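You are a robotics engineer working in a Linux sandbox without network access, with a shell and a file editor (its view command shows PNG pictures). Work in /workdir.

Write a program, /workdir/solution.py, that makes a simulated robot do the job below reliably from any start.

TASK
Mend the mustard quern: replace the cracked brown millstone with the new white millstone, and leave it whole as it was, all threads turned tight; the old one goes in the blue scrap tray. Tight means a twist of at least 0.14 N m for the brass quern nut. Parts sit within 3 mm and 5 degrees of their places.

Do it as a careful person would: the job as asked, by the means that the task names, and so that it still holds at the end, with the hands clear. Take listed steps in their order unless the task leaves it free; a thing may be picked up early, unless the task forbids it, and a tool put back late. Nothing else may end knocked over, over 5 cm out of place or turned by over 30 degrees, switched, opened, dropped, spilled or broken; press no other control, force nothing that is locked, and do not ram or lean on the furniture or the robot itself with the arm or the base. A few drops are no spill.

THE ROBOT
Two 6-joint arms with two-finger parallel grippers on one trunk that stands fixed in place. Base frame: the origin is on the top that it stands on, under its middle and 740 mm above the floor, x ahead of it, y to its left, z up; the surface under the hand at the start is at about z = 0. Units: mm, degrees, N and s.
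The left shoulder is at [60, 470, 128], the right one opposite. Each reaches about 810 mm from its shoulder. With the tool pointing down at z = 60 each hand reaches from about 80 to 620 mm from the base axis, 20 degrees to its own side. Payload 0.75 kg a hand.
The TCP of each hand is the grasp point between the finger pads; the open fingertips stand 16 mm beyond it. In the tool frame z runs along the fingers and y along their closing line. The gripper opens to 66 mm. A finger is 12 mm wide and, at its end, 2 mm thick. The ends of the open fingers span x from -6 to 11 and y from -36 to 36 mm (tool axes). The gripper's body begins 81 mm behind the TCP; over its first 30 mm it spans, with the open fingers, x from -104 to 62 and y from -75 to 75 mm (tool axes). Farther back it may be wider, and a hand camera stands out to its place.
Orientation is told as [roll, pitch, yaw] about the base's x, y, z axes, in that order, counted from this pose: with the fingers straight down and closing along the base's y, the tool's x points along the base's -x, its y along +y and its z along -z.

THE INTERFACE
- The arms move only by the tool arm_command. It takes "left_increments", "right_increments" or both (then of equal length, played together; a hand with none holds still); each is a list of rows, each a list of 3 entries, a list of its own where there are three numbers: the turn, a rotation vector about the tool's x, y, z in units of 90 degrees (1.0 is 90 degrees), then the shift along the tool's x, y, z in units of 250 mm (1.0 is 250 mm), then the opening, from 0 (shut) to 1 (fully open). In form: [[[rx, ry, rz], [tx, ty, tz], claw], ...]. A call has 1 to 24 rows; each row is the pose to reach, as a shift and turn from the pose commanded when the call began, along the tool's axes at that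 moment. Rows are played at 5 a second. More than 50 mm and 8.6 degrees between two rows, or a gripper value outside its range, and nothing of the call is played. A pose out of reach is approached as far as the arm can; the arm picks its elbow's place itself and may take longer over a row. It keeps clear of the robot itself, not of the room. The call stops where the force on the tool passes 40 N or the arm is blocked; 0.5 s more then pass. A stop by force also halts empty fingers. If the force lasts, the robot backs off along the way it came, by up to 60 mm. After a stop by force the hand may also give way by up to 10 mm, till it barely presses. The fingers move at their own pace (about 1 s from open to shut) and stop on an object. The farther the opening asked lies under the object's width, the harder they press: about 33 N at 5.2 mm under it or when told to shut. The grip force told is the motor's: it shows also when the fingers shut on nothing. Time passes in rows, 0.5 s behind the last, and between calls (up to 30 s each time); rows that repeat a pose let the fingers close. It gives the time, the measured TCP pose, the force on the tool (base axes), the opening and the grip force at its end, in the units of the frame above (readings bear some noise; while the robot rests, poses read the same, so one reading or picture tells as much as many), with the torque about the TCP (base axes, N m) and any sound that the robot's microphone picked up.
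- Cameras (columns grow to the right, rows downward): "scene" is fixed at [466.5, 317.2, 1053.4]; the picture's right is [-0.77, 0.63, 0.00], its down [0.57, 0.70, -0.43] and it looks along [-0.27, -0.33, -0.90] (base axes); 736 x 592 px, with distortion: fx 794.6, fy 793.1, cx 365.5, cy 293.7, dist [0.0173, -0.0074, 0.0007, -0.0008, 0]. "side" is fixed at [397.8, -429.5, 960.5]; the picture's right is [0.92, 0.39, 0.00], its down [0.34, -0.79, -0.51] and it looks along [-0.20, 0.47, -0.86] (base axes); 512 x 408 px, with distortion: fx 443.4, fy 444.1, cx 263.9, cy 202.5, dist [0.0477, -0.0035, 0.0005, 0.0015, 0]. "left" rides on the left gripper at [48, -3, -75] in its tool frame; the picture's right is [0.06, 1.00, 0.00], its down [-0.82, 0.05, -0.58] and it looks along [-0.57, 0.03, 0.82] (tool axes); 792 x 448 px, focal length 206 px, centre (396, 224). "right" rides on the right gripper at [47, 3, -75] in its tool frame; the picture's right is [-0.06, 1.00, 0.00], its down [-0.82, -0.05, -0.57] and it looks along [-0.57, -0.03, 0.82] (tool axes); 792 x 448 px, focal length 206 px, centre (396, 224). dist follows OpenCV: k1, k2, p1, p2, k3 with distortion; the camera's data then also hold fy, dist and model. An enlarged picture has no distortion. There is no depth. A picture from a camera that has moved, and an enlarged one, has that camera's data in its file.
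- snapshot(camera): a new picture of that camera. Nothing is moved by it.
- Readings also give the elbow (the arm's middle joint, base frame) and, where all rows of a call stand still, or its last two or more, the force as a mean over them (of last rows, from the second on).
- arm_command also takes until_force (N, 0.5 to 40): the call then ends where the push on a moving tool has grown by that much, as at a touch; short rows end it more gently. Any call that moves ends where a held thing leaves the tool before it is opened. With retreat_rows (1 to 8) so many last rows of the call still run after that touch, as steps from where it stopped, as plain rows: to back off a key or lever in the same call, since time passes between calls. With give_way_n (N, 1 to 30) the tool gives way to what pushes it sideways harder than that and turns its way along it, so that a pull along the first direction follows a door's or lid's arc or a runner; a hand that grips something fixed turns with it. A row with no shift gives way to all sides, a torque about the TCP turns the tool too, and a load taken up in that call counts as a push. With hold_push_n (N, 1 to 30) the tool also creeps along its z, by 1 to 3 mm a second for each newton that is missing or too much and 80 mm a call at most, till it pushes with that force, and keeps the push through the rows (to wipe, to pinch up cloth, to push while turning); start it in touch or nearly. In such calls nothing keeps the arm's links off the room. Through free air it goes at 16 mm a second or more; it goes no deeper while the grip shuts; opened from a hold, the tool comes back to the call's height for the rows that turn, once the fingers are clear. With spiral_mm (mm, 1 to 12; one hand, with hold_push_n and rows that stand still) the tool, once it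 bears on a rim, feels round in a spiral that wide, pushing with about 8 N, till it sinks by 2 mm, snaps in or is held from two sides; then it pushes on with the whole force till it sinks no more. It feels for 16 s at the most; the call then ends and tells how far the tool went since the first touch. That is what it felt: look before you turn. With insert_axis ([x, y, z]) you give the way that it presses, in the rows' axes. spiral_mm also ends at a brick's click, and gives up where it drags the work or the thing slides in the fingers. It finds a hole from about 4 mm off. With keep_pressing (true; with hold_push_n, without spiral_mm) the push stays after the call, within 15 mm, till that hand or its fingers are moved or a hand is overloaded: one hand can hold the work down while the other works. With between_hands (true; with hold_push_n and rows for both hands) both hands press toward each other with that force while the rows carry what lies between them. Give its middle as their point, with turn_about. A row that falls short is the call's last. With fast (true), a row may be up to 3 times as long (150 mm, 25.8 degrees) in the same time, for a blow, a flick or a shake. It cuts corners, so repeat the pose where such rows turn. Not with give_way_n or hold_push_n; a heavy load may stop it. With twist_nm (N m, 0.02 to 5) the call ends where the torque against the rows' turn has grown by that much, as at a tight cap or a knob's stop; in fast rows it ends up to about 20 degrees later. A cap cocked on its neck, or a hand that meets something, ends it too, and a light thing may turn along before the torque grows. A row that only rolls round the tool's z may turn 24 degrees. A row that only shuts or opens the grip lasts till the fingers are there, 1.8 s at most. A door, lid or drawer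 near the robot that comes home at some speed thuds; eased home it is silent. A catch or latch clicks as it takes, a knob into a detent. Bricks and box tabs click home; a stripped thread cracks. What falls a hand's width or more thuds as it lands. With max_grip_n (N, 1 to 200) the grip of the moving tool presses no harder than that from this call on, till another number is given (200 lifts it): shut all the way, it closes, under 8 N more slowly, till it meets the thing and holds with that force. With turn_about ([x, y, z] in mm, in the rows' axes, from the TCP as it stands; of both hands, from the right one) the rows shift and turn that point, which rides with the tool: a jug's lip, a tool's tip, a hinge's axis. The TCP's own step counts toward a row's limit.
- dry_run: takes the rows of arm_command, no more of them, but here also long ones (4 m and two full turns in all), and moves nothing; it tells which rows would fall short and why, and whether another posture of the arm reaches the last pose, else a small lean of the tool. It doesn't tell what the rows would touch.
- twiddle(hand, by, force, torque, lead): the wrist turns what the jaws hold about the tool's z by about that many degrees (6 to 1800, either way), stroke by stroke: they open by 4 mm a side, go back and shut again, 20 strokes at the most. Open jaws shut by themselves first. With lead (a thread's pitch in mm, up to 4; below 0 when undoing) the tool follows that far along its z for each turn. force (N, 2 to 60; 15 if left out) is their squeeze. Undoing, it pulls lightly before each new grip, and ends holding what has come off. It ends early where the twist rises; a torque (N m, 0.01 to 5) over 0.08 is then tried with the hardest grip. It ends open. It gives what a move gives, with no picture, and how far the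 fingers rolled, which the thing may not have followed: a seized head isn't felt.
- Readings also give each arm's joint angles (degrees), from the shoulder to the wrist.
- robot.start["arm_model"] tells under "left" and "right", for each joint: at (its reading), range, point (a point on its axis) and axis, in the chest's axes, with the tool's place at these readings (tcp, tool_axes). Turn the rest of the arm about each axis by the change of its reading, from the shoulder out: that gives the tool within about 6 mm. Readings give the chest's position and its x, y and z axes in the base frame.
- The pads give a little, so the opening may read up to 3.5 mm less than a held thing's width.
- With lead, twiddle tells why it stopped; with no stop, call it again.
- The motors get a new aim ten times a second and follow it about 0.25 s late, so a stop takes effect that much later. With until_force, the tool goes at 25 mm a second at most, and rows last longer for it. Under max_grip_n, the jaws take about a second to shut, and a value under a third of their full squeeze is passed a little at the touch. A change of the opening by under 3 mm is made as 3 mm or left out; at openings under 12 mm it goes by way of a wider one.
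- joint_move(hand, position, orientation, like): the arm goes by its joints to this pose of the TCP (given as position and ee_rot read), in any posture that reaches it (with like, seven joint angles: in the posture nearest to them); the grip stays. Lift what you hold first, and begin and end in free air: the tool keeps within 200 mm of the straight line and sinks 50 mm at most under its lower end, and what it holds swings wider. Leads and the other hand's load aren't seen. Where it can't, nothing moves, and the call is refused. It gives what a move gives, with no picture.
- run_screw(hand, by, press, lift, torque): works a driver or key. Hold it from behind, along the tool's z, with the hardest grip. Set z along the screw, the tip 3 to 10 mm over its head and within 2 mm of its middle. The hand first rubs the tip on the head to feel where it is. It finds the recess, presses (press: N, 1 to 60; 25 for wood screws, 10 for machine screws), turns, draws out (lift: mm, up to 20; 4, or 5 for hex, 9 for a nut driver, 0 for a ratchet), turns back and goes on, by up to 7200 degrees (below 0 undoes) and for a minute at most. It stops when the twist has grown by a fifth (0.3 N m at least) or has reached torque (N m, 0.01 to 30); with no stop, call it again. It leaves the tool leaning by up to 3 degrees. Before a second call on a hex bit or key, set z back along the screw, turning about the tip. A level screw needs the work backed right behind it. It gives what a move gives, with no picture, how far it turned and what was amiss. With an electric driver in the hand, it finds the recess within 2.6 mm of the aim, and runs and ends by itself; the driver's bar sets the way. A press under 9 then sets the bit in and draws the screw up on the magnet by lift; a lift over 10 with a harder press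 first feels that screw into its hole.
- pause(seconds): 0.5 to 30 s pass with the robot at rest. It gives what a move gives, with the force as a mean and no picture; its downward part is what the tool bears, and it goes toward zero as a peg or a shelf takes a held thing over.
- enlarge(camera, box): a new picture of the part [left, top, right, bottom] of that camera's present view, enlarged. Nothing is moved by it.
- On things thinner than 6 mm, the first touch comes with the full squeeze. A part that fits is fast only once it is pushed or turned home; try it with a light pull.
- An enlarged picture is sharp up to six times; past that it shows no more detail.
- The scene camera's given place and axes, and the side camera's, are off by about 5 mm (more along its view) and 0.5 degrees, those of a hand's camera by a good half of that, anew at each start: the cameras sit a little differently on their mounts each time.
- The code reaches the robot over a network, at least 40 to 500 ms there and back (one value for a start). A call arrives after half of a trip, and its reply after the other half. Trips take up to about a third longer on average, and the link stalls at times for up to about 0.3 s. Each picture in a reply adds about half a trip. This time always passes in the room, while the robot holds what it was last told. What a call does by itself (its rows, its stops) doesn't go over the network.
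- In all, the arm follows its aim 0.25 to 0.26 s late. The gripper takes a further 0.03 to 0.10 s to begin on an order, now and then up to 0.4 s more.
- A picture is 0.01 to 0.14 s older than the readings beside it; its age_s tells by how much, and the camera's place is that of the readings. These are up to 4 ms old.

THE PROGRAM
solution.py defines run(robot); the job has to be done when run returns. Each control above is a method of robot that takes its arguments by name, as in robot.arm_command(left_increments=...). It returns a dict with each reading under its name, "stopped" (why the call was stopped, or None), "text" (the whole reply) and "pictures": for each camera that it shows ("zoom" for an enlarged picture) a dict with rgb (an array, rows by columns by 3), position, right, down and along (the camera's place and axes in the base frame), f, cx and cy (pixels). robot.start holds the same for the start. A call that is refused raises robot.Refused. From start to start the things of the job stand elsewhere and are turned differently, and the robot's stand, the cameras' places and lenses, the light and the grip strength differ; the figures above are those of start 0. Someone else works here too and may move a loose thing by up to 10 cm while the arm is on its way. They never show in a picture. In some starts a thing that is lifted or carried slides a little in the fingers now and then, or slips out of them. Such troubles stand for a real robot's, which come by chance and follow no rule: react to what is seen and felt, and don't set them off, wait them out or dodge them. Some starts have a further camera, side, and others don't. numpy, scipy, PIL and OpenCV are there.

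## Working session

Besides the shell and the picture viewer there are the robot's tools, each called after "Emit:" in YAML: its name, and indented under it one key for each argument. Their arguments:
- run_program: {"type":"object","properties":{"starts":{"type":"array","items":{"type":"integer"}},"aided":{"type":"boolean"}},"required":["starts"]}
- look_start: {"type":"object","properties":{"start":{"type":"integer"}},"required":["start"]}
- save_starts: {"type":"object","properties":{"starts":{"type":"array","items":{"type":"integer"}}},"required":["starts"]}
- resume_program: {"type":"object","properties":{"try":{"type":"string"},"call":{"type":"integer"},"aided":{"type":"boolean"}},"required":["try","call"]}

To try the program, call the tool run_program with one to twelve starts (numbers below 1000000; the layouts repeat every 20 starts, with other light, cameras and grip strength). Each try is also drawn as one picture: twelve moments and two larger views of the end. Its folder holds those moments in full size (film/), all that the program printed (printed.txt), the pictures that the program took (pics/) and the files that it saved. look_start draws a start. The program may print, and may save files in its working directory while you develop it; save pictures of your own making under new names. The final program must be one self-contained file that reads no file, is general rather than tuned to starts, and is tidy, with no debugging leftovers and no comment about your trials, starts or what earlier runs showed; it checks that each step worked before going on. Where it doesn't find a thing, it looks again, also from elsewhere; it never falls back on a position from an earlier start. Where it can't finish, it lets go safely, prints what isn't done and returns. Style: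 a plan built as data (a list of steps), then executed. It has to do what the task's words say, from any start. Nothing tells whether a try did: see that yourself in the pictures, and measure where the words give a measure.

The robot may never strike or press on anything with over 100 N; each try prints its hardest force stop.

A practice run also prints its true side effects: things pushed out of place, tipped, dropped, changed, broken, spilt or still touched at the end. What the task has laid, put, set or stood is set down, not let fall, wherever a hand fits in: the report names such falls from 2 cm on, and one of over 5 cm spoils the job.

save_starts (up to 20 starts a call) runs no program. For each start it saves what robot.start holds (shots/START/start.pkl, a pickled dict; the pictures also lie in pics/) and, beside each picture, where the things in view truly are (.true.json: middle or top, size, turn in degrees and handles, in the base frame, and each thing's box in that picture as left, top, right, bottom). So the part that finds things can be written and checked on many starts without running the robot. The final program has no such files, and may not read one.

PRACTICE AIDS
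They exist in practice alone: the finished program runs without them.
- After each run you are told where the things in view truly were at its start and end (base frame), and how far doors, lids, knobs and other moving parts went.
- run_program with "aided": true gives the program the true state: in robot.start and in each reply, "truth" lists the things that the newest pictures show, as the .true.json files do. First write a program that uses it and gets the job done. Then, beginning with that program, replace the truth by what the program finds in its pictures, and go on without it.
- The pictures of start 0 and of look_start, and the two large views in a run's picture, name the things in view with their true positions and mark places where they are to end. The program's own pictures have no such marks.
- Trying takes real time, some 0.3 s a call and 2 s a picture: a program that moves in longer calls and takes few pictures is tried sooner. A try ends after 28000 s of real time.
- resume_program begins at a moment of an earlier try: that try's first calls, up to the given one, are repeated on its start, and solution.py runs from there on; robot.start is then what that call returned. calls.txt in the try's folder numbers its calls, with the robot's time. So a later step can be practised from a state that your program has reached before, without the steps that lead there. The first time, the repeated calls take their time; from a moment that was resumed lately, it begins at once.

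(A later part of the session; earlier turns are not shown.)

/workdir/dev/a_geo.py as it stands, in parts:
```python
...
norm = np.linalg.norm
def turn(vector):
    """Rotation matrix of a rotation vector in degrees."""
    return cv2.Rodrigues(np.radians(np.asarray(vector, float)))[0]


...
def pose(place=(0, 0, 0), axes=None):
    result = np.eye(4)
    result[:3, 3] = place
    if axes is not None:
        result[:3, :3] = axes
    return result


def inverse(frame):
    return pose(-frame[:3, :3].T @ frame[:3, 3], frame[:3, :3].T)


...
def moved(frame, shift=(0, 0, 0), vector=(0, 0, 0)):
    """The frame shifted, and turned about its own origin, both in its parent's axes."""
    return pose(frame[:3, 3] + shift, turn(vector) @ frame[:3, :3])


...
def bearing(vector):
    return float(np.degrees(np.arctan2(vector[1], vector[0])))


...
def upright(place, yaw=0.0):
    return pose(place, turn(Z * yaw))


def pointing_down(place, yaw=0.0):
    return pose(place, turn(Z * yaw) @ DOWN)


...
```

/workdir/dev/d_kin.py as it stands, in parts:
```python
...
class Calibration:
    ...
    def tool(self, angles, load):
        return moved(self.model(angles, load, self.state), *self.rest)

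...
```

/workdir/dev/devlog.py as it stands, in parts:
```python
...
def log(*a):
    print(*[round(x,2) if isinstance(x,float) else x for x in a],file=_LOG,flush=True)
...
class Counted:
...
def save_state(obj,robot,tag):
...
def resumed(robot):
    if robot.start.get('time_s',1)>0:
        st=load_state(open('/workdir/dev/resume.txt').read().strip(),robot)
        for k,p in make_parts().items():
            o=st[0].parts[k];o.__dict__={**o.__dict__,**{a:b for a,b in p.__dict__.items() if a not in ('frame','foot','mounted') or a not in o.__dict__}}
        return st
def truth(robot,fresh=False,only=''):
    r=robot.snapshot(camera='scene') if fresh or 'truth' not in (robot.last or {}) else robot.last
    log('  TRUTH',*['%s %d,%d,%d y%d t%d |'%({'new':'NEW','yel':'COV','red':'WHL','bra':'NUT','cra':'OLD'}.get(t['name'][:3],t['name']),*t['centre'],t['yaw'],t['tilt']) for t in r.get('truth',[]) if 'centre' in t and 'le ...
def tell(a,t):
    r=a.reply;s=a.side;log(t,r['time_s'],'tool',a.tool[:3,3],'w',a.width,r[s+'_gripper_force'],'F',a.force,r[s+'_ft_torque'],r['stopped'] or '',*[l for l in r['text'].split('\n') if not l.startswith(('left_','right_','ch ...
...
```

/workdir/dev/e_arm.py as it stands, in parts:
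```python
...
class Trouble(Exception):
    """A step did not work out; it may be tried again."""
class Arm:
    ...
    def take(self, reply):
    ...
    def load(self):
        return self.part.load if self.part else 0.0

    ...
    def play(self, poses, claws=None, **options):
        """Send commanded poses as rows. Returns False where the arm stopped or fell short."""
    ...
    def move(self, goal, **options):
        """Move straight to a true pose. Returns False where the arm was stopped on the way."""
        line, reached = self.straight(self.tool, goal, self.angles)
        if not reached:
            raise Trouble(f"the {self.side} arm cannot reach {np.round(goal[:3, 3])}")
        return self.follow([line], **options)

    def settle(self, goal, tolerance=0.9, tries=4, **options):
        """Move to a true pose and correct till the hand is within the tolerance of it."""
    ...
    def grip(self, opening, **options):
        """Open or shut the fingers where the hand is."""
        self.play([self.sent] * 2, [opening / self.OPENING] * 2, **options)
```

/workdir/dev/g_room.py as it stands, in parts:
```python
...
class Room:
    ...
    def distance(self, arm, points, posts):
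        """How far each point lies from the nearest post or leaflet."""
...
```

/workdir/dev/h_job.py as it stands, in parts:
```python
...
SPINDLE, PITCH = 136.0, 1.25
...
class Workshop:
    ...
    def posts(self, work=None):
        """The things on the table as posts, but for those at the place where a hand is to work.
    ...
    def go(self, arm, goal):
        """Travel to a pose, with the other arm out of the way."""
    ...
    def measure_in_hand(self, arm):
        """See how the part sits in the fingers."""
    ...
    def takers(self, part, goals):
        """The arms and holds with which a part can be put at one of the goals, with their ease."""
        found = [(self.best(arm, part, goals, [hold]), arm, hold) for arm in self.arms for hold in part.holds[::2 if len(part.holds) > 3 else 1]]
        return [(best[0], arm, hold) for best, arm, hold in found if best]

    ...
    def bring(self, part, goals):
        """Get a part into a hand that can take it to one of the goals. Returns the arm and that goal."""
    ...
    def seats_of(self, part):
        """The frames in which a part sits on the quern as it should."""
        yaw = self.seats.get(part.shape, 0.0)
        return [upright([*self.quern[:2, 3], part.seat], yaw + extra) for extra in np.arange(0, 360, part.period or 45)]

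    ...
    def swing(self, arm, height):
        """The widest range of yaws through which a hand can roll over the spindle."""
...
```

```bash
cd /workdir; sed -n 290,520p dev/h_job.py; cat dev/z_plan.py; cat lg.sh build.sh sv.py dev/env.py dev/viz.py
```

```text
        view = arm.look(locate=False)
        view.hide(carry(arm.tool @ arm.in_hand, arm.part.hull * [1.05, 1.05, 1]))
        share = share_of(view, colour, goal[:3, 3], arm.part.shape.radius + 12)
        log('  surface', colour, share)  # DEV
        return share > 0.8

    def lower(self, arm, goal):
        """Lower the held part with care. Returns False if it comes to rest on something on the way."""
        for _ in range(3):
            before = arm.tool[2, 3]
            arrived = arm.move(goal @ inverse(arm.in_hand), step=8, until_force=14)
            self.check_grip(arm)
            if arrived or arm.tool[2, 3] > before - 1.5:
                break
        return (arm.tool @ arm.in_hand)[2, 3] < goal[2, 3] + 4

    def set_down(self, arm, goal, colour="table"):
        """Put the held part on a level surface. Returns False, still holding it, if that is not free."""
        part = arm.part
        self.go(arm, moved(goal, 48 * Z) @ inverse(arm.in_hand))
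        self.measure_in_hand(arm)
        if not (self.surface_is(arm, colour, goal) and self.lower(arm, moved(goal, 4 * Z))):
            return False
        arm.move(moved(goal, -2.5 * Z) @ inverse(arm.in_hand), learn=False)
        self.check_grip(arm)
        if (arm.tool @ arm.in_hand)[2, 3] > goal[2, 3] + 3.5 or colour == "blue" and not self.surface_is(arm, colour, goal):
            return False
        part.foot = goal[2, 3]
        self.let_go(arm)
        return True

    def lay_aside(self, arm, goals):
        """Put the held part on a free spot from which a hand can take it to one of the goals."""
        part, hold = arm.part, inverse(arm.in_hand)
        self.glance()
        spots = self.bare[0][self.bare[1] > part.shape.radius + 10]
        room = self.room.distance(arm, spots + 5 * Z, self.posts()) - part.shape.radius
        cost = norm((spots - arm.tool[:3, 3])[:, :2], axis=1) + 2.5 * np.maximum(0, 80 - room)
        takers = self.takers(part, goals)
        for index in np.argsort(np.where(room > 20, cost, np.inf))[:int((room > 20).sum())]:
            near = [entry for entry in takers if norm(spots[index] - entry[1].chain.shoulder) < entry[1].chain.reach + 60]
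            if not near or norm(spots[index] - arm.chain.shoulder) > arm.chain.reach + 60:
                continue
            found = [(self.ease(arm, part, frame, hold), frame) for frame in (upright(spots[index], yaw) for yaw in range(0, 360, 30))]
            for ease, frame in sorted((entry for entry in found if entry[0] is not None), key=lambda entry: -entry[0]):
                if ease > 10 and any(self.ease(taker, part, frame, other) is not None for _, taker, other in near):
                    log('  spot chosen', frame[:3, 3], room[index], ease)  # DEV
                    if self.set_down(arm, frame):
                        return self.examine(arm, part)
                    self.bare[1][norm(self.bare[0] - frame[:3, 3], axis=1) < 90] = 0
                    raise Trouble(f"the spot for the {part.name} is taken")
        raise Trouble(f"there is no free spot for the {part.name}")

    def bring(self, part, goals):
        """Get a part into a hand that can take it to one of the goals. Returns the arm and that goal."""
        for _ in range(3):
            arm = self.holder(part) or self.pick(part, goals)
            best = self.best(arm, part, goals, [inverse(arm.in_hand)])
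            if best:
                return arm, best[1]
            self.lay_aside(arm, goals)
        raise Trouble(f"no hand can take the {part.name} to its place")

    def seats_of(self, part):
        """The frames in which a part sits on the quern as it should."""
        yaw = self.seats.get(part.shape, 0.0)
        return [upright([*self.quern[:2, 3], part.seat], yaw + extra) for extra in np.arange(0, 360, part.period or 45)]

    # ---- the nut

    def swing(self, arm, height):
        """The widest range of yaws through which a hand can roll over the spindle."""
        place, posts = [*self.quern[:2, 3], height], self.posts(self.quern)
        middle = bearing(self.quern[:3, 3] - arm.chain.shoulder)
        runs, run = [], []
        for yaw in middle + np.arange(-150, 151, 10):
            angles = arm.posture(pointing_down(place, yaw))
            run = run + [yaw] if angles is not None and self.room.clearance(arm, angles, posts) > 14 else []
            runs.append(run)
        run = max(runs, key=len)
        if len(run) < 7:
            return None
        spare = max(0, run[-1] - run[0] - 220) / 2
        return run[0] + spare, run[-1] - spare

    def turner(self):
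        """The arm that turns the nut best, and its range of yaws."""
        found = [(self.swing(arm, SPINDLE + self.HOVER + 20), arm) for arm in self.arms]
        found = [(norm(self.quern[:3, 3] - arm.chain.shoulder), arm, *yaws) for yaws, arm in found if yaws]
        if not found:
            raise Trouble("no hand can turn the nut")
        return min(found, key=lambda entry: entry[0])[1:]

    # ---- the steps of the plan

    def look_over(self):
        """Map the table and find the quern, the new stone, the tray and the leaflet."""
        for arm in self.arms:
            self.rest(arm)
        self.scene = scene = self.picture()
        width, height = (int(size) // 2 for size in scene.size)
        for left in (0, width):
            for top in (0, height):
                self.table.add(self.picture(box=[left, top, left + width, top + height]))
        found = [find_leaflet(scene, *zone) for zone in (([-350, -400], [-80, 400]), ([330, -400], [750, 400]))]
        self.room.leaflets = [frame for frame in found if frame is not None]
        bare, points, _ = plan_view(scene, colour_maps(scene)["table"], 0, *REACH, 4.0)
        room = 4 * cv2.distanceTransform(np.pad(bare > 0.5, 1).astype(np.uint8), cv2.DIST_L2, 5)[1:-1, 1:-1]
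        self.bare = points[::5, ::5].reshape(-1, 3), room[::5, ::5].ravel()
        wheel = self.parts["wheel"]
        wheel.foot = wheel.seat
        for name in ("wheel", "new stone", "tray"):
            self.parts[name].frame = self.spot(self.parts[name], scene)
        if wheel.frame is None:
            self.search(wheel)
        self.quern = upright(wheel.place * [1, 1, 0])
        for name in ("nut", "wheel", "cover", "old stone"):
            part = self.parts[name]
            part.frame, part.foot, part.mounted = moved(self.quern, part.seat * Z), part.seat, True
        for name in ("new stone", "tray"):
            if self.parts[name].frame is None:
                self.search(self.parts[name])

    def measure_quern(self):
        """Calibrate the working arm and measure the spindle's place and the wheel's turn from two sides."""
        arm, first, last = self.turner()
        nut, wheel, cover = (self.parts[name] for name in ("nut", "wheel", "cover"))
        inward = unit((arm.chain.shoulder - self.quern[:3, 3]) * [1, 1, 0])
        views = []
        for back, height, yaw in ((130, 240, (first + last) / 2), (0, 215, last), (0, 190, (first + last) / 2), (0, 185, first)):
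            self.go(arm, pointing_down(self.quern[:3, 3] + back * inward + height * Z, yaw))
            views.append(arm.look())
        if arm.calibration.sightings < 3:
            raise Trouble("the hand camera cannot make out the table")
        top, share = fit_outline(NUT, nut.frame, views[1:], [5, 5, 1, 0, 0, 0], reach=7)
        place = [*top[:2, 3], wheel.seat]
        frame = upright(place, self.wheel_turn(arm, views[-1], place, None))
        frame, other = fit_outline(WHEEL, frame, views[1:], [1, 1, 1, 0, 0, 4], [(NUT, top)])
        log('  quern', top[:3, 3], share, frame[:3, 3], bearing(frame[:3, 0]), other, first, last)  # DEV
        if min(share, other) < 0.55:
            raise Trouble("the quern does not look as it should")
        self.quern, self.seats[WHEEL] = upright([*top[:2, 3], 0]), bearing(frame[:3, 0])
        for part in self.standing():
            if part.mounted:
                part.frame = moved(self.quern, part.seat * Z)
        wheel.frame = frame

    def undo(self, nut):
        """Unscrew the nut stroke by stroke, till a light pull lifts it."""
        arm, first, last = self.turner()
        arm.claw = 36 / arm.OPENING
        self.go(arm, pointing_down(nut.place + (18.5 + 25) * Z, first))
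        rolls = [pose(axes=turn(-Z * angle)) for angle in np.linspace(0, last - first, int((last - first) / 22) + 2)]
        for _ in range(int(3600 / (last - first))):
            arm.settle(pointing_down(nut.place + 19 * Z, first), 1.3, 2)
            home = arm.sent
            arm.play([home @ roll for roll in rolls], [0] * len(rolls))
            if abs(arm.width - nut.width) > 4:
                raise Trouble("the fingers missed the nut")
            nut.frame = moved(nut.frame, PITCH * (last - first) / 360 * 0.95 * Z)
            held, in_hand = arm.tool, inverse(arm.tool) @ nut.frame
            arm.play([moved(home @ rolls[-1], 8 * Z)] * 2)
            tell(arm, 'pulled'); truth(self.robot, only='nut wheel')  # DEV
            if arm.tool[2, 3] > held[2, 3] + 3:
                nut.frame = arm.tool @ in_hand
                return self.lift(arm, nut)
            arm.play([home @ rolls[-1]] + [home @ roll for roll in rolls[::-1]], [0] + [36 / arm.OPENING] * len(rolls))
        raise Trouble("the nut does not come off")

    def take_off(self, part):
        """Take a part off the quern and lay it on the table."""
        arm = self.holder(part)
        if arm or part.mounted:
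            self.lay_aside(arm or self.pick(part, self.seats_of(part)), self.seats_of(part))

    def scrap(self, stone):
        """Take the old stone off and set it in the tray."""
        tray = self.parts["tray"]

        def places():
            return [upright([*tray.place[:2], TRAY.FLOOR], yaw) for yaw in range(0, 360, 30)]

        if stone.mounted:
            self.approach(stone, places())
            self.seats[STONE] = bearing(stone.frame[:3, 0])
        for _ in range(4):
            self.glance()
            arm, _ = self.bring(stone, places())
            self.glance()
            arm, goal = self.bring(stone, places())
            if self.set_down(arm, goal, "blue"):
                return
            self.search(tray)
        raise Trouble("the stone does not go into the tray")

    def slide_on(self, part):
        """Bring a part over the spindle and lower it till it has met its guide."""
        arm, seat = self.bring(part, self.seats_of(part))

        def tool_at(height):
            return moved(seat, (height - part.seat) * Z) @ inverse(arm.in_hand)

        self.go(arm, tool_at(SPINDLE + 13))
        self.measure_in_hand(arm)
        arm.settle(tool_at(part.entry + 4), 0.6, 6, step=14)
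        self.check_grip(arm)
        tell(arm, 'over'); truth(self.robot)  # DEV
        return arm, tool_at

    def mount(self, part):
        """Slide a part down the spindle onto its seat."""
        arm, tool_at = self.slide_on(part)
        arm.move(tool_at(part.entry - 7), learn=False)
        tell(arm, 'entered'); truth(self.robot)  # DEV
        if (arm.tool @ arm.in_hand)[2, 3] > part.entry - 3:
            arm.move(tool_at(SPINDLE + 13), learn=False)
            raise Trouble(f"the {part.name} did not go on")
        arm.move(tool_at(part.seat + 5), step=10)
        arm.move(tool_at(part.seat - 2), learn=False)
        self.check_grip(arm)
        part.foot = part.seat
        self.let_go(arm, True)
        self.examine(arm, part)

    def withdraw(self):
        for arm in self.arms:
            self.rest(arm)


# ---------------------------------------------------------------- the plan

def make_plan():
    """The job as a list of (what is done, the Workshop's method, the part it is done to)."""
    return [
        ("look over the table", Workshop.look_over, None),
        ("measure the quern", Workshop.measure_quern, None),
        ("unscrew the nut", Workshop.undo, "nut"),
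        ("lay the nut aside", Workshop.take_off, "nut"),
        ("take the hand wheel off", Workshop.take_off, "wheel"),
        ("take the cover off", Workshop.take_off, "cover"),
        ("put the cracked millstone in the scrap tray", Workshop.scrap, "old stone"),
        ("put the white millstone on", Workshop.mount, "new stone"),
        ("put the cover back", Workshop.mount, "cover"),
        ("put the hand wheel back", Workshop.mount, "wheel"),
        ("take the hands away", Workshop.withdraw, None),
    ]


def run(robot):
    robot = Counted(robot); state = resumed(robot)  # DEV
    shop, plan = Workshop(robot) if state is None else state[0], make_plan()
    for number, (title, action, name) in enumerate(plan):
        if state and number < state[1]: continue  # DEV
        log('#####', title)  # DEV
        for attempt in range(2):
            try:
                action(shop, *([shop.parts[name]] if name else []))
                break
            except Trouble as trouble:
                log('!!! TROUBLE', trouble)  # DEV
                print(f"{title}: {trouble}")
        else:
            return
        truth(robot); save_state((shop, number + 1), robot, number + 1)  # DEV
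#!/bin/sh
# lg.sh run [from-pattern] : compact log
sed -n "/${2:-.}/,\$p" runs/$1/log.txt | grep -Ev "${3:-settle|look (left|right) news|  view|TRUTH|route}" | sed 's/  */ /g' | cut -c1-${W:-190}
#!/bin/sh
# build.sh tail.py : dev build (with logging)
cd /workdir; cat dev/a_geo.py dev/devlog.py $(ls dev/[b-h]_*.py) "$@" > solution.py
import sys
for f in ('a_geo','b_table','c_shapes','viz'): exec(open(f'/workdir/dev/{f}.py').read())
# sv.py run cols n[:x0,y0,x1,y1[:mag]] ...  -> /tmp/m.png
ims=[]
for a in sys.argv[3:]:
    a=a.split(':');v=load_view(sys.argv[1],int(a[0]));im=draw(v,[])
    if len(a)>1 and a[1]: x0,y0,x1,y1=map(int,a[1].split(','));im=im[y0:y1,x0:x1]
    if len(a)>2: im=cv2.resize(im,None,fx=float(a[2]),fy=float(a[2]),interpolation=cv2.INTER_CUBIC)
    im=np.ascontiguousarray(im);cv2.putText(im,a[0],(3,14),0,.5,(0,255,255));ims.append(im)
cv2.imwrite('/tmp/m.png',grid(ims,int(sys.argv[2])))
import os,sys,glob
os.chdir('/tmp')
for f in ['a_geo','devlog']+[os.path.basename(p)[:-3] for p in sorted(glob.glob('/workdir/dev/[b-h]_*.py'))]+['viz']: exec(compile(open(f'/workdir/dev/{f}.py').read(),f,'exec'))
def log(*a): print(*[round(x,2) if isinstance(x,float) else x for x in a])
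R='/workdir/runs/'
def draw(view,things,mag=1,crop=None):
    im=np.ascontiguousarray((255*(np.clip(view.rgb,0,255)/255)**.8).astype(np.uint8)[...,::-1])
    im=cv2.resize(im,None,fx=mag,fy=mag,interpolation=cv2.INTER_CUBIC);allp=[]
    for i,(sh,fr) in enumerate(things):
        p=EdgeProbe(view,sh,fr,[t for j,t in enumerate(things) if j!=i],2)
        if p.count:
            allp.append(p.pixels)
            for x in p.pixels: cv2.circle(im,tuple(((x+.5)*mag*16-8).astype(int)),16,[(255,255,0),(255,0,255),(0,255,0),(0,0,255)][i%4],-1,cv2.LINE_AA,4)
    if crop and allp:
        a=np.vstack(allp);c=((a.min(0)+a.max(0))/2*mag).astype(int)
        im=np.pad(im,((crop,crop),(crop,crop),(0,0)))[c[1]+crop//2:c[1]+crop//2+crop,c[0]+crop//2:c[0]+crop//2+crop]
    return im
def grid(ims,cols):
    ims=list(ims)
    h=max(i.shape[0] for i in ims);w=max(i.shape[1] for i in ims)
    ims=[np.pad(i,((0,h-i.shape[0]),(0,w-i.shape[1]),(0,0))) for i in ims]
    while len(ims)%cols: ims.append(ims[0]*0)
    return np.vstack([np.hstack(ims[i:i+cols]) for i in range(0,len(ims),cols)])
def refine_dims(shape,data):
    """data: list of (view,frame,others): per outline group solve radial and axial change"""
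    G={}
    for v,fr,oth in data:
        p=EdgeProbe(v,shape,fr,oth,3)
        if not p.count: continue
        off,w,near=p.pulls(np.zeros(6),1.2)
        rad=unit((p.points-fr[:3,3])-np.outer((p.points-fr[:3,3])@fr[:3,2],fr[:3,2]))
        J=np.c_[(p.jacobian[:,:3]*rad).sum(1),p.jacobian[:,:3]@fr[:3,2]]
        for g in set(p.group): k=p.group==g;G.setdefault(g,[]).append(np.c_[J[k],off[k],w[k],near[k]])
    for g in sorted(G):
        A=np.vstack(G[g]);w=np.sqrt(A[:,3]);x=np.linalg.solve((A[:,:2]*w[:,None]).T@(A[:,:2]*w[:,None])+np.eye(2)*.3,(A[:,:2]*w[:,None]).T@(A[:,2]*w))
        print('   ',g,len(A),'dr,dz',x.round(1),'near %.2f w %.2f'%(A[:,4].mean(),A[:,3].mean()))
np.set_printoptions(precision=2,suppress=True,linewidth=200)
def load_view(d,i):
    import pickle
    p=pickle.load(open(f'{d}/view{i:03d}.pkl','rb'));f=p['frame']
    v=View(dict(rgb=cv2.imdecode(p['png'],1),position=f[:3,3],right=f[:3,0],down=f[:3,1],along=f[:3,2],f=p['focal'][0],fy=p['focal'][1],cx=p['centre'][0]+.5,cy=p['centre'][1]+.5,dist=p['dist']))
    v.clear=cv2.imdecode(p['clear'],0).astype(np.float32);return v
```

```bash
cd /workdir; ls runs/016_start0 | grep -v view | head -30; ./lg.sh 016_start0 . 'settle|look (left|right) news|  view|route' | tail -70; ls runs/014_start0 | grep -v view; cat runs/014_start0/calls.txt | head -20; du -sh runs; df -h /workdir | tail -1; nproc
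```

```text
calls.txt
film
film.png
log.txt
map_728103fb.npy
map_91a39f77.npy
pics
printed.txt
solution.py
state_7.pkl
state_8.pkl
state_9.pkl
##### put the cracked millstone in the scrap tray
 examine cracked millstone [191.2 -72.65 47.21] 30.26 0.96
 spot brass nut [ 368.77 -155.44 0. ] 0.6
 spot hand wheel [450.78 -19.17 0. ] 0.7
 spot cover [ 352.5 -306. 0. ] 0.77
 spot white millstone [ 160. -284. 0.] 0.8
 spot scrap tray [240. 104. 0.] 0.97
 examine cracked millstone [191.35 -72.69 47.02] 30.27 0.95
 reach cracked millstone [191.28 -72.55 47.17] 0.96
 reach cracked millstone [191.45 -72.04 47.34] 0.96
gripped 239.5 tool [190.66 -73.71 93.33] w 26.6 33.4 F [ 0. 0.1 -0.1] [0.19, -0.03, 0.07] 
 TRUTH NEW 147,-279,21 y156 t0 | COV 340,-318,38 y60 t0 | WHL 441,-17,32 y119 t0 | NUT 359,-159,7 y35 t0 | OLD 182,-70,69 y90 t0 |
 in hand cracked millstone [16. -0.25 43.82] [ 0.08 -0.68 -0. ] 0.94
 spot brass nut [ 368.77 -155.44 0. ] 0.59
 spot hand wheel [448.78 -19.17 0. ] 0.7
 spot cover [ 352.5 -306. 0. ] 0.77
 spot white millstone [ 162. -284. 0.] 0.63
 spot scrap tray [240. 104. 0.] 0.97
 in hand cracked millstone [16.07 -0.22 43.99] [-0.54 0.34 0. ] 0.98
 surface blue 1.0
 surface blue 1.0
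letting go 254.5 tool [238.52 101.47 50.47] w 25.7 32.6 F [-0.6 -0.2 -2. ] [-0.28, -0.01, -0.05] 
 TRUTH NEW 147,-279,21 y156 t0 | COV 340,-318,38 y60 t0 | WHL 441,-17,32 y119 t0 | NUT 359,-159,7 y35 t0 | OLD 232,107,25 y90 t0 |
 TRUTH NEW 147,-279,21 y156 t0 | COV 340,-318,38 y60 t0 | WHL 441,-17,32 y119 t0 | NUT 359,-159,7 y35 t0 | OLD 232,107,25 y90 t0 |
== STATE 7 call 131
##### put the white millstone on
 spot white millstone [ 158. -282. 0.] 0.99
 examine white millstone [ 157.46 -281.47 -0.63] -24.12 1.0
 reach white millstone [ 157.49 -281.43 -0.78] 0.97
 reach white millstone [ 157.56 -281.47 -0.92] 0.98
gripped 272.7 tool [ 158.59 -280.13 43.6 ] w 27.6 33.0 F [-0.1 0.6 -0.9] [0.04, 0.07, -0.04] 
 TRUTH NEW 147,-279,21 y156 t0 | COV 340,-318,38 y60 t0 | WHL 441,-17,32 y119 t0 | NUT 359,-159,7 y35 t0 | OLD 232,107,25 y90 t0 |
 in hand white millstone [ 1.57 -0.27 44.47] [-0.47 -0.34 -0. ] 1.0
 in hand white millstone [ 1.55 -0.32 44.31] [-0.73 -0.06 -0. ] 0.99
over 289.4 tool [191.43 -72.72 184.6 ] w 27.6 32.8 F [-1.2 -3.6 -7.5] [0.15, 0.02, 0.01] 
 TRUTH NEW 181,-71,162 y150 t0 | COV 340,-318,38 y60 t0 | WHL 441,-17,32 y119 t0 | NUT 359,-159,7 y35 t0 | OLD 232,107,25 y90 t0 |
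entered 291.2 tool [192.55 -72.3 173.21] w 27.6 33.1 F [-1. -3. -6.6] [0.15, 0.01, 0.02] 
 TRUTH NEW 182,-71,151 y150 t1 | COV 340,-318,38 y60 t0 | WHL 441,-17,32 y119 t0 | NUT 359,-159,7 y35 t0 | OLD 232,107,25 y90 t0 |
letting go 296.4 tool [192.62 -71.28 91.88] w 27.6 32.8 F [ 0.7 1.5 -4.3] [-0.04, 0.1, 0.02] 
 TRUTH NEW 183,-70,69 y150 t0 | COV 340,-318,38 y60 t0 | WHL 441,-17,32 y119 t0 | NUT 359,-159,7 y35 t0 | OLD 232,107,25 y90 t0 |
 examine white millstone [191.72 -73.27 47.38] -29.81 0.98
 TRUTH NEW 183,-70,69 y150 t0 | COV 340,-318,38 y60 t0 | WHL 441,-17,32 y119 t0 | NUT 359,-159,7 y35 t0 | OLD 232,107,25 y90 t0 |
== STATE 8 call 155
##### put the cover back
 spot cover [ 350.5 -318. 0. ] 0.9
 examine cover [ 350.53 -320.03 0.32] -30.28 0.97
 reach cover [ 350.62 -320. 0.48] 0.97
 reach cover [ 350.49 -320.09 0.47] 0.99
gripped 317.5 tool [ 353.96 -318.37 74.37] w 25.7 0.1 F [-1.7 -0.5 -2.6] [0.07, -0.04, -0.03] 
 TRUTH NEW 183,-70,69 y150 t0 | COV 340,-318,39 y60 t0 | WHL 441,-17,32 y119 t0 | NUT 359,-159,7 y35 t0 | OLD 232,107,25 y90 t0 |
 in hand cover [ 3.72 -0.02 73.8 ] [-0.05 0.46 0. ] 0.99
 in hand cover [ 3.82 -0.15 73.85] [-0.2 0.19 0. ] 0.98
over 336.7 tool [192.78 -70.87 152.16] w 25.9 0.0 F [ 0.5 2.1 -1.4] [0.14, 0.0, -0.04] 
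 TRUTH NEW 183,-70,69 y150 t0 | COV 182,-70,116 y90 t1 | WHL 441,-17,32 y119 t0 | NUT 359,-159,7 y35 t0 | OLD 232,107,25 y90 t0 |
entered 338.5 tool [191.81 -72.28 141.69] w 25.9 0.0 F [ 0.4 -2.1 -4. ] [0.22, -0.06, -0.01] 
 TRUTH NEW 182,-71,69 y150 t0 | COV 181,-72,106 y90 t1 | WHL 441,-17,32 y119 t0 | NUT 359,-159,7 y35 t0 | OLD 232,107,25 y90 t0 |
letting go 342.4 tool [191.69 -70.42 109.23] w 25.9 0.1 F [1. 4.1 1.6] [-0.04, 0.1, -0.04] 
 TRUTH NEW 182,-71,69 y150 t0 | COV 181,-70,73 y90 t0 | WHL 441,-17,32 y119 t0 | NUT 359,-159,7 y35 t0 | OLD 232,107,25 y90 t0 |
 examine cover [190.75 -73.35 34.91] -0.08 1.0
 TRUTH NEW 182,-71,69 y150 t0 | COV 181,-70,73 y90 t0 | WHL 441,-17,32 y119 t0 | NUT 359,-159,7 y35 t0 | OLD 232,107,25 y90 t0 |
== STATE 9 call 178
##### put the hand wheel back
!!! TROUBLE no hand can get at the hand wheel
!!! TROUBLE no hand can get at the hand wheel
calls.txt
film
film.png
log.txt
map_3b17a707.npy
map_7700ac68.npy
pics
printed.txt
solution.py
state_1.pkl
state_2.pkl
state_3.pkl
state_4.pkl
state_5.pkl
state_6.pkl
1 2.1 s arm_command
2 4.5 s arm_command
3 6.6 s arm_command
4 9.7 s arm_command
5 9.7 s snapshot
6 9.9 s enlarge
7 10.3 s enlarge
8 10.6 s enlarge
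9 11.0 s enlarge
10 17.8 s arm_command
11 17.9 s snapshot
12 24.1 s arm_command
13 25.3 s arm_command
14 25.4 s snapshot
15 31.6 s arm_command
16 32.8 s arm_command
17 32.9 s snapshot
18 39.0 s arm_command
19 40.2 s arm_command
20 40.3 s snapshot
433M	runs
/dev/vda        252G  2.0G   80G   3% /
2
```

View /workdir/start0/pics/000_scene.png

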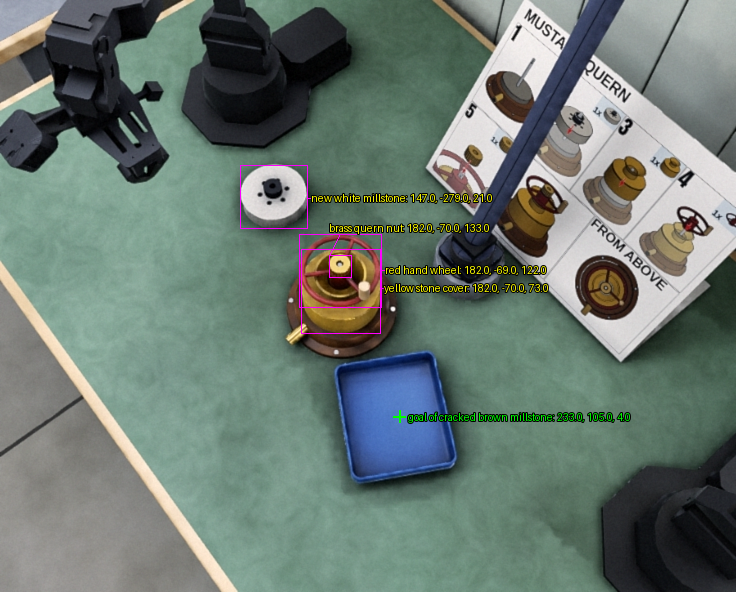

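```bash
cd /workdir; ./lg.sh 014_start0 'lay the nut aside' 'settle|look (left|right) news|  view|route' | head -70; python3 - <<'E'
import json,glob
for n in range(20):
    t=json.load(open(glob.glob(f'/workdir/shots/{n}/pics/*scene.true.json')[0]))
    t=t if isinstance(t,list) else t.get('things',t)
    print(n,[(x['name'][:9],[round(v) for v in x['centre'][:2]],round(x['yaw'])) for x in t if 'centre' in x and any(k in x['name'] for k in ('new','tray','nut','leaf'))])
E
```

```text
##### lay the nut aside
 spot white millstone [ 160. -282. 0.] 0.82
 spot scrap tray [240. 104. 0.] 0.97
 spot chosen [ 370. -160. 0.] 79.97 42.0
 in hand brass nut [-1.66 -0.43 20.61] [0.17 0.29 0. ] 1.0
letting go 149.7 tool [ 368.43 -160.88 19.7 ] w 25.2 33.1 F [-0.8 -2.9 -1. ] [0.06, -0.1, 0.01] 
 TRUTH NEW 147,-279,21 y156 t0 | COV 182,-70,73 y90 t0 | WHL 182,-69,122 y90 t0 | NUT 360,-160,8 y34 t3 |
 spot brass nut [ 367.19 -162.6 0. ] 0.98
 examine brass nut [ 368.77 -161.44 -1.1 ] -119.81 0.92
 TRUTH NEW 147,-279,21 y156 t0 | COV 182,-70,73 y90 t0 | WHL 182,-69,122 y90 t0 | NUT 359,-159,7 y35 t0 |
== STATE 4 call 72
##### take the hand wheel off
 knob [ 91.5 211.5 331.5] [0.29 0.03 0.29]
 examine hand wheel [191.78 -72.51 89.29] 88.61 0.8
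 reach hand wheel [191.84 -72.6 89.54] 0.82
 reach hand wheel [191.77 -72.22 89.63] 0.81
gripped 165.9 tool [191.46 -72.41 125.08] w 28.1 33.1 F [ 0.5 0.2 -0.7] [-0.09, 0.03, 0.01] 
 TRUTH NEW 147,-279,21 y156 t0 | COV 182,-70,73 y90 t0 | WHL 183,-69,122 y89 t0 | NUT 359,-159,7 y35 t0 | OLD 182,-70,69 y90 t0 |
 in hand hand wheel [-1.28 -0.49 35.28] [-0.26 -0.36 0. ] 0.84
 spot brass nut [ 370.77 -155.44 0. ] 0.62
 spot white millstone [ 158. -282. 0.] 0.72
 spot scrap tray [240. 102. 0.] 0.97
 spot chosen [450. -20. 0.] 82.88 28.89
 in hand hand wheel [-1.44 -0.72 35.67] [0. 0.09 0. ] 0.84
letting go 178.5 tool [449.99 -19.89 34.97] w 27.8 33.2 F [7.3 6.5 5.3] [-0.22, 0.03, -0.01] 
 TRUTH NEW 147,-279,21 y156 t0 | COV 182,-70,73 y90 t0 | WHL 441,-17,32 y119 t0 | NUT 359,-159,7 y35 t0 | OLD 182,-70,69 y90 t0 |
 spot hand wheel [451.04 -18.84 0. ] 0.87
 knob [ 0. 120. 240.] [0.29 0.29 0.03]
 examine hand wheel [450.78 -19.17 -0.64] 119.39 0.83
 TRUTH NEW 147,-279,21 y156 t0 | COV 182,-70,73 y90 t0 | WHL 441,-17,32 y119 t0 | NUT 359,-159,7 y35 t0 | OLD 182,-70,69 y90 t0 |
== STATE 5 call 89
##### take the cover off
 examine cover [191.4 -72.84 34.94] -0.0 1.0
 reach cover [191.53 -72.88 34.87] 0.96
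 reach cover [191.65 -72.47 34.99] 0.96
gripped 201.4 tool [192.26 -70.12 107.73] w 24.2 0.0 F [ 0.3 -0.7 -1.3] [0.1, -0.09, -0.01] 
 TRUTH NEW 147,-279,21 y156 t0 | COV 182,-70,73 y90 t0 | WHL 441,-17,32 y119 t0 | NUT 359,-159,7 y35 t0 | OLD 182,-70,69 y90 t0 |
 in hand cover [ 3.36 -0.71 72.91] [-0.99 0.29 0. ] 0.98
 spot brass nut [ 370.77 -155.44 0. ] 0.61
 spot hand wheel [448.78 -19.17 0. ] 0.7
 spot white millstone [ 158. -284. 0.] 0.72
 spot scrap tray [240. 102. 0.] 0.97
 spot chosen [ 350. -320. 0.] 91.17 44.22
 in hand cover [ 3.35 -0.67 72.97] [ 0.35 -0.21 0. ] 0.99
letting go 217.4 tool [ 352.58 -318.23 73.54] w 24.7 0.0 F [-1.8 0.4 6.2] [-0.26, 0.09, -0.08] 
 TRUTH NEW 147,-279,21 y156 t0 | COV 340,-318,38 y60 t0 | WHL 441,-17,32 y119 t0 | NUT 359,-159,7 y35 t0 | OLD 182,-70,69 y90 t0 |
 spot cover [ 349.11 -317.12 0. ] 0.9
 examine cover [ 350.5 -320. 0.33] -30.28 0.98
 TRUTH NEW 147,-279,21 y156 t0 | COV 340,-318,38 y60 t0 | WHL 441,-17,32 y119 t0 | NUT 359,-159,7 y35 t0 | OLD 182,-70,69 y90 t0 |
== STATE 6 call 109
##### put the cracked millstone in the scrap tray
 examine cracked millstone [191.13 -72.99 47.1 ] -29.98 0.98
 spot brass nut [ 368.77 -155.44 0. ] 0.59
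 spot hand wheel [448.78 -19.17 0. ] 0.7
 spot cover [ 352.5 -306. 0. ] 0.77
 spot white millstone [ 158. -282. 0.] 0.99
 spot scrap tray [240. 102. 0.] 0.97
 examine cracked millstone [191.29 -72.97 46.95] -29.99 0.97
 reach cracked millstone [191.24 -72.98 47.09] 0.98
 reach cracked millstone [191.09 -72.77 47.32] 0.97
gripped 239.2 tool [191.9 -70.28 91.51] w 26.6 32.4 F [ 0.7 0.2 -0.2] [0.06, 0.0, -0.01] 
 TRUTH NEW 147,-279,21 y156 t0 | COV 340,-318,38 y60 t0 | WHL 441,-17,32 y119 t0 | NUT 359,-159,7 y35 t0 | OLD 182,-70,69 y90 t0 |
 in hand cracked millstone [ 2.4 -0.49 44.23] [-1.12 0.25 -0. ] 0.99
 spot brass nut [ 368.77 -155.44 0. ] 0.59
 spot hand wheel [448.78 -19.17 0. ] 0.7
 spot cover [ 352.5 -306. 0. ] 0.77
 spot white millstone [ 158. -284. 0.] 0.95
 spot scrap tray [240. 102. 0.] 0.97
!!! TROUBLE there is no free spot for the cracked millstone
 spot brass nut [ 370.77 -155.44 0. ] 0.59
0 [('new white', [147, -279], 156), ('brass que', [182, -70], 90)]
1 [('new white', [349, 152], -33), ('brass que', [268, -80], -90), ('blue scra', [312, -268], -67), ('quern lea', [579, -53], -99)]
2 [('new white', [290, 202], -172), ('brass que', [218, 70], -90), ('quern lea', [483, 86], -88), ('blue scra', [185, -180], -110)]
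3 [('new white', [218, 174], 178), ('brass que', [168, 20], -90), ('quern lea', [444, -103], -88), ('blue scra', [197, -165], -77)]
4 [('new white', [35, -167], 101), ('brass que', [182, -70], 90)]
5 [('new white', [7, -184], 152), ('brass que', [132, -20], 90), ('blue scra', [246, 202], 95)]
6 [('new white', [126, -197], 79), ('brass que', [132, 30], 90), ('blue scra', [83, 235], 87)]
7 [('new white', [167, -207], -41), ('brass que', [132, 30], 90), ('blue scra', [72, 237], 101)]
8 [('new white', [308, 224], -36), ('brass que', [168, 20], -90), ('blue scra', [293, -185], -76), ('quern lea', [536, -33], -100)]
9 [('new white', [255, 183], -106), ('brass que', [218, -30], -90), ('blue scra', [243, -224], -109), ('quern lea', [529, -40], -70)]
10 [('new white', [164, 179], 97), ('brass que', [268, 20], -90), ('blue scra', [278, -178], -91), ('quern lea', [526, 138], -102)]
11 [('new white', [212, 221], -50), ('brass que', [268, -80], -90), ('blue scra', [230, -239], -95), ('quern lea', [565, -31], -76)]
12 [('new white', [72, -245], 3), ('brass que', [182, 30], 90), ('blue scra', [217, 269], 122)]
13 [('new white', [306, -140], -83), ('brass que', [132, 30], 90), ('blue scra', [61, 244], 62)]
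14 [('new white', [254, 104], 120), ('brass que', [268, -80], -90), ('blue scra', [210, -274], -95)]
15 [('new white', [249, 217], 61), ('brass que', [268, -80], -90), ('blue scra', [219, -261], -70), ('quern lea', [504, -93], -78)]
16 [('new white', [102, -261], -50), ('brass que', [132, -20], 90), ('blue scra', [195, 169], 123)]
17 [('new white', [123, -280], 55), ('brass que', [132, -20], 90)]
18 [('new white', [278, 152], -147), ('brass que', [268, -80], -90), ('blue scra', [142, -258], -99), ('quern lea', [510, 34], -76)]
19 [('new white', [137, 125], -80), ('brass que', [268, 20], -90), ('blue scra', [231, -174], -111), ('quern lea', [570, 64], -110)]
```

View /workdir/runs/016_start0/film.png

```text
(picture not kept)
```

```bash
cd /workdir
python3 - <<'E'
p='dev/h_job.py';s=open(p).read()
old=s[s.index("        spots = self.bare[0][self.bare[1] > part.shape.radius + 10]"):s.index("        for index in np.argsort(np.where(room > 20")]
new='''        takers = self.takers(part, goals)
        if not takers:
            raise Trouble(f"no hand can take the {part.name} to its place")
        spots, bare = (values[self.bare[1] > part.shape.radius + 10] for values in self.bare)
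        room = self.room.distance(arm, spots + 5 * Z, self.posts()) - part.shape.radius
        stretch = np.min([norm((spots - taker.chain.shoulder)[:, :2], axis=1) for _, taker, _ in takers], axis=0)
        cost = (norm((spots - arm.tool[:3, 3])[:, :2], axis=1) + 2.5 * np.maximum(0, 70 - room)
                + 1.5 * np.maximum(0, 40 + part.shape.radius - bare) + 2 * np.maximum(0, stretch - 440)
                + 8 * np.maximum(0, stretch - 530))
'''
s=s.replace(old,new)
open(p,'w').write(s)
E
./build.sh dev/z_plan.py; echo /workdir/runs/014_start0/state_4.pkl > dev/resume.txt
```

```text
(no output)
```

Emit:
resume_program:
  try: "014_start0"
  call: 72
  aided: true

```text
start 0: the program ran to its end; ended at 387 s after 128 calls; force stops 0; side effects: none; picture: runs/017_start0/film.png
truly, at the start (base frame, mm): new white millstone middle [147.0, -279.0, 21.0], turned 156.0 degrees; yellow stone cover middle [182.0, -70.0, 73.0], turned 90.0 degrees; red hand wheel middle [182.0, -69.0, 122.0], turned 90.0 degrees; brass quern nut middle [182.0, -70.0, 133.0], turned 90.0 degrees; quern scrap top [233.0, 105.0, 4.0], turned 60.0 degrees
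truly, at the end (base frame, mm): new white millstone middle [182.0, -70.0, 69.0], turned 89.0 degrees; yellow stone cover middle [182.0, -70.0, 73.0], turned 135.0 degrees; red hand wheel middle [182.0, -69.0, 122.0], turned 90.0 degrees; brass quern nut middle [359.0, -159.0, 7.0], turned 35.0 degrees; cracked brown millstone middle [232.0, 108.0, 25.0], turned 90.0 degrees; quern scrap top [233.0, 106.0, 4.0], turned 60.0 degrees
```

```bash
cd /workdir; ./lg.sh 017_start0 . 'settle|look (left|right) news|  view|route|TRUTH|  spot [bhcws]' | tail -70
```

```text
 in hand hand wheel [-1.43 -0.4 35.37] [-0.46 -0.13 0. ] 0.84
 in hand hand wheel [-1.54 -0.54 35.47] [ 0.23 -0.85 -0. ] 0.89
 surface table 1.0
letting go 181.9 tool [ 329.25 -299.16 35.73] w 27.8 32.7 F [-0.9 -1.3 4. ] [-0.09, 0.04, -0.01] 
 knob [ 88.5 208.5 328.5] [0.29 0.03 0.29]
 examine hand wheel [ 329.97 -299.92 -0.47] 89.01 0.85
== STATE 5 call 91
##### take the cover off
 examine cover [191.36 -72.84 35. ] -0.0 1.0
 reach cover [191.6 -72.91 34.88] 0.98
 reach cover [191.55 -72.57 35.14] 0.98
gripped 203.2 tool [192.03 -71.03 107.54] w 24.7 0.0 F [ 0.2 -0.4 -0.5] [0.06, -0.05, 0.02] 
 in hand cover [ 2.57 -0.3 72.81] [-0.89 0.21 0. ] 0.98
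 in hand cover [ 2.63 -0.18 72.48] [ 0.01 0.41 -0. ] 0.97
 surface table 1.0
letting go 220.1 tool [ 50.64 -197.4 72.74] w 24.7 0.0 F [-0.5 0.1 3. ] [-0.12, -0.31, -0.05] 
 examine cover [ 50.27 -199.09 -0.4 ] 29.9 0.96
== STATE 6 call 109
##### put the cracked millstone in the scrap tray
 examine cracked millstone [191.41 -72.83 47.1 ] 30.2 0.96
 examine cracked millstone [191.35 -72.76 47.09] 30.3 0.95
 reach cracked millstone [191.39 -72.73 47.05] 0.96
 reach cracked millstone [191.51 -72.74 47.22] 0.96
gripped 241.7 tool [191.35 -72.55 93.34] w 26.6 33.2 F [0.3 1.3 0.3] [0.06, -0.03, 0.04] 
 in hand cracked millstone [17.45 -0.09 43.23] [ 0.26 -0.38 0. ] 0.96
 in hand cracked millstone [17.52 -0.22 43.05] [-0.65 -0.16 0. ] 0.95
 surface blue 1.0
 surface blue 1.0
letting go 256.4 tool [239.41 103.95 49.97] w 25.7 33.3 F [0.2 2.6 0.5] [-0.42, -0.07, -0.07] 
== STATE 7 call 131
##### put the white millstone on
 examine white millstone [ 157.54 -281.64 -0.93] -24.07 0.99
 reach white millstone [ 157.4 -281.68 -0.96] 0.99
 reach white millstone [ 157.34 -281.67 -0.75] 0.98
gripped 276.3 tool [ 156.48 -279.52 43.36] w 26.6 32.9 F [-0.4 -0.9 -0.1] [0.18, -0.16, 0.02] 
 in hand white millstone [ 2.28 -0.21 43.89] [-0.12 -0.08 -0. ] 1.0
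 in hand white millstone [ 2.29 -0.31 43.97] [-1.16 -0.04 0. ] 1.0
over 292.9 tool [191.89 -70.92 183.44] w 26.6 33.5 F [ 0.4 1.2 -6.8] [0.06, -0.05, 0.02] 
entered 294.7 tool [191.99 -70.79 173.79] w 26.6 32.7 F [-0.5 0.3 -6.5] [0.08, -0.04, 0.01] 
letting go 300.1 tool [193.09 -70.69 91.39] w 26.6 33.3 F [-0.2 -1.2 -3.3] [0.04, -0.19, -0.01] 
 examine white millstone [191.62 -72.63 47.36] -90.38 0.98
== STATE 8 call 155
##### put the cover back
 examine cover [ 50.24 -199.08 -0.14] 29.9 0.98
 reach cover [ 50.25 -199.2 -0.41] 0.98
 reach cover [ 50.14 -199.28 -0.65] 0.97
gripped 320.6 tool [ 52.02 -196.6 72.4 ] w 25.4 0.1 F [ 0.9 1.6 -0.4] [-0.04, -0.1, 0.01] 
 in hand cover [ 3.31 -0.27 72.81] [-0.13 0.29 -0. ] 0.99
 in hand cover [ 3.4 -0.27 72.81] [-0.42 0.06 0. ] 0.97
over 333.1 tool [191.98 -70.36 151.56] w 25.7 0.0 F [ 0.2 0.3 -1.5] [-0.06, 0.05, 0.02] 
entered 335.0 tool [191.93 -70.91 141.88] w 25.7 0.0 F [-0.9 -2. -2.4] [0.1, -0.04, -0.01] 
letting go 338.8 tool [192.02 -70.36 108.11] w 25.7 0.1 F [0.4 0. 0.1] [-0.13, 0.0, 0.01] 
 examine cover [190.92 -73.22 35.07] 44.97 0.97
== STATE 9 call 176
##### put the hand wheel back
 knob [ 87. 207. 327.] [0.29 0.03 0.29]
 examine hand wheel [ 329.84 -299.97 -0.41] 88.74 0.81
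 reach hand wheel [ 329.79 -300. 0.02] 0.79
 reach hand wheel [ 330.05 -299.87 0.14] 0.8
gripped 354.8 tool [ 329.3 -300.52 34.67] w 27.8 32.8 F [-1.3 -0.4 0.8] [0.04, -0.11, 0.01] 
 in hand hand wheel [-1.5 -0.4 34.71] [ 0.13 -0.28 -0. ] 0.88
 in hand hand wheel [-1.41 -0.27 34.6 ] [-0.17 0.74 -0. ] 0.84
over 370.5 tool [190.03 -73.17 173.99] w 27.8 32.8 F [0.2 3.7 0. ] [-0.15, -0.01, 0.04] 
entered 372.3 tool [190.49 -73.04 165.27] w 27.8 32.8 F [ 0.5 2. -1. ] [-0.05, 0.09, 0.0] 
letting go 376.3 tool [190.13 -73.29 124.4 ] w 27.8 33.3 F [-0.3 -0.4 -2.6] [0.1, -0.06, 0.01] 
 knob [ 90. 210. 330.] [0.29 0.03 0.29]
 examine hand wheel [191.46 -72.91 89.3 ] 88.56 0.83
== STATE 10 call 198
##### take the hands away
== STATE 11 call 200
```

View /workdir/runs/017_start0/film.png

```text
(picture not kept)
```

```bash
cd /workdir; cat > dev/x7.py <<'E'

def run(robot):
    robot = Counted(robot); shop = resumed(robot)[0]
    nut = shop.parts['nut']
    arm, _ = shop.bring(nut, shop.seats_of(nut))
    first, last = shop.swing(arm, SPINDLE + 70)
    log('swing', first, last)
    seat = upright([*shop.quern[:2, 3], nut.seat], last - bearing(-inverse(arm.in_hand)[:3, 0]))
    def tool_at(height):
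        return moved(seat, (height - nut.seat) * Z) @ inverse(arm.in_hand)
    shop.go(arm, tool_at(SPINDLE + 13))
    shop.measure_in_hand(arm)
    arm.settle(tool_at(SPINDLE + 4), 0.6, 6, step=14)
    tell(arm, 'over'); truth(robot, only='nut wheel')
    save_state((shop, arm, seat, first, last), robot, 'over')
    arm.move(tool_at(130), learn=False)
    tell(arm, 'pressed'); truth(robot, only='nut wheel'); log('foot', (arm.tool @ arm.in_hand)[:3, 3])
    home = arm.sent
    n = int((last - first) / 15) + 2
    rolls = [pose(axes=turn(Z * a)) for a in np.linspace(0, last - first, n)]
    arm.play([home @ r for r in rolls], twist_nm=0.2)
    tell(arm, 'turned'); truth(robot, only='nut wheel'); log('foot', (arm.tool @ arm.in_hand)[:3, 3])
    arm.play([moved(home @ rolls[-1], 11 * Z)] * 2)
    tell(arm, 'pulled'); truth(robot, only='nut wheel'); log('foot', (arm.tool @ arm.in_hand)[:3, 3])
    if (arm.tool @ arm.in_hand)[2, 3] > 136: return
    height = 133
    arm.play([moved(home @ rolls[-1], 3 * Z)] * 2)
    arm.part = None
    arm.grip(36)
    for k in range(14):
        goal = pointing_down([*shop.quern[:2, 3], height + 19], last)
        arm.play([arm.sent @ inverse(r) for r in rolls[::1]][::2] + [arm.sent @ inverse(rolls[-1])])
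        arm.settle(goal, 1.3, 2)
        if k in (7, 8): save_state((shop, arm, height, first, last), robot, f'k{k}')
        home = arm.sent
        arm.grip(0)
        tell(arm, 'gripped')
        ok = arm.play([home @ r for r in rolls], twist_nm=0.2)
        tell(arm, f'stroke {k}'); truth(robot, only='nut wheel'); log(arm.angles)
        if not ok:
            log(arm.reply['text'])
            arm.take(robot.pause(seconds=1)); tell(arm, 'paused')
            arm.grip(36); tell(arm, 'opened'); truth(robot, only='nut wheel')
            arm.move(moved(arm.tool, 50 * Z))
            break
        height = max(126, height - PITCH * (last - first) / 360)
        arm.grip(36)
E
./build.sh dev/x7.py; echo /workdir/runs/017_start0/state_10.pkl > dev/resume.txt
```

```text
(no output)
```

Emit:
resume_program:
  try: "017_start0"
  call: 198
  aided: true

```text
start 0: the program ran to its end; ended at 525 s after 67 calls; force stops 0; side effects: none; picture: runs/018_start0/film.png
truly, at the start (base frame, mm): new white millstone middle [147.0, -279.0, 21.0], turned 156.0 degrees; yellow stone cover middle [182.0, -70.0, 73.0], turned 90.0 degrees; red hand wheel middle [182.0, -69.0, 122.0], turned 90.0 degrees; brass quern nut middle [182.0, -70.0, 133.0], turned 90.0 degrees; quern scrap top [233.0, 105.0, 4.0], turned 60.0 degrees
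truly, at the end (base frame, mm): new white millstone middle [182.0, -70.0, 69.0], turned 89.0 degrees; yellow stone cover middle [182.0, -70.0, 73.0], turned 135.0 degrees; red hand wheel middle [182.0, -69.0, 122.0], turned 90.0 degrees; brass quern nut middle [182.0, -70.0, 133.0], turned 156.0 degrees; cracked brown millstone middle [232.0, 108.0, 25.0], turned 90.0 degrees; quern scrap top [233.0, 106.0, 4.0], turned 60.0 degrees; blue scrap tray middle [233.0, 106.0, 15.0], turned 60.0 degrees; quern leaflet middle [-166.0, 38.0, 133.0], turned 89.0 degrees
```

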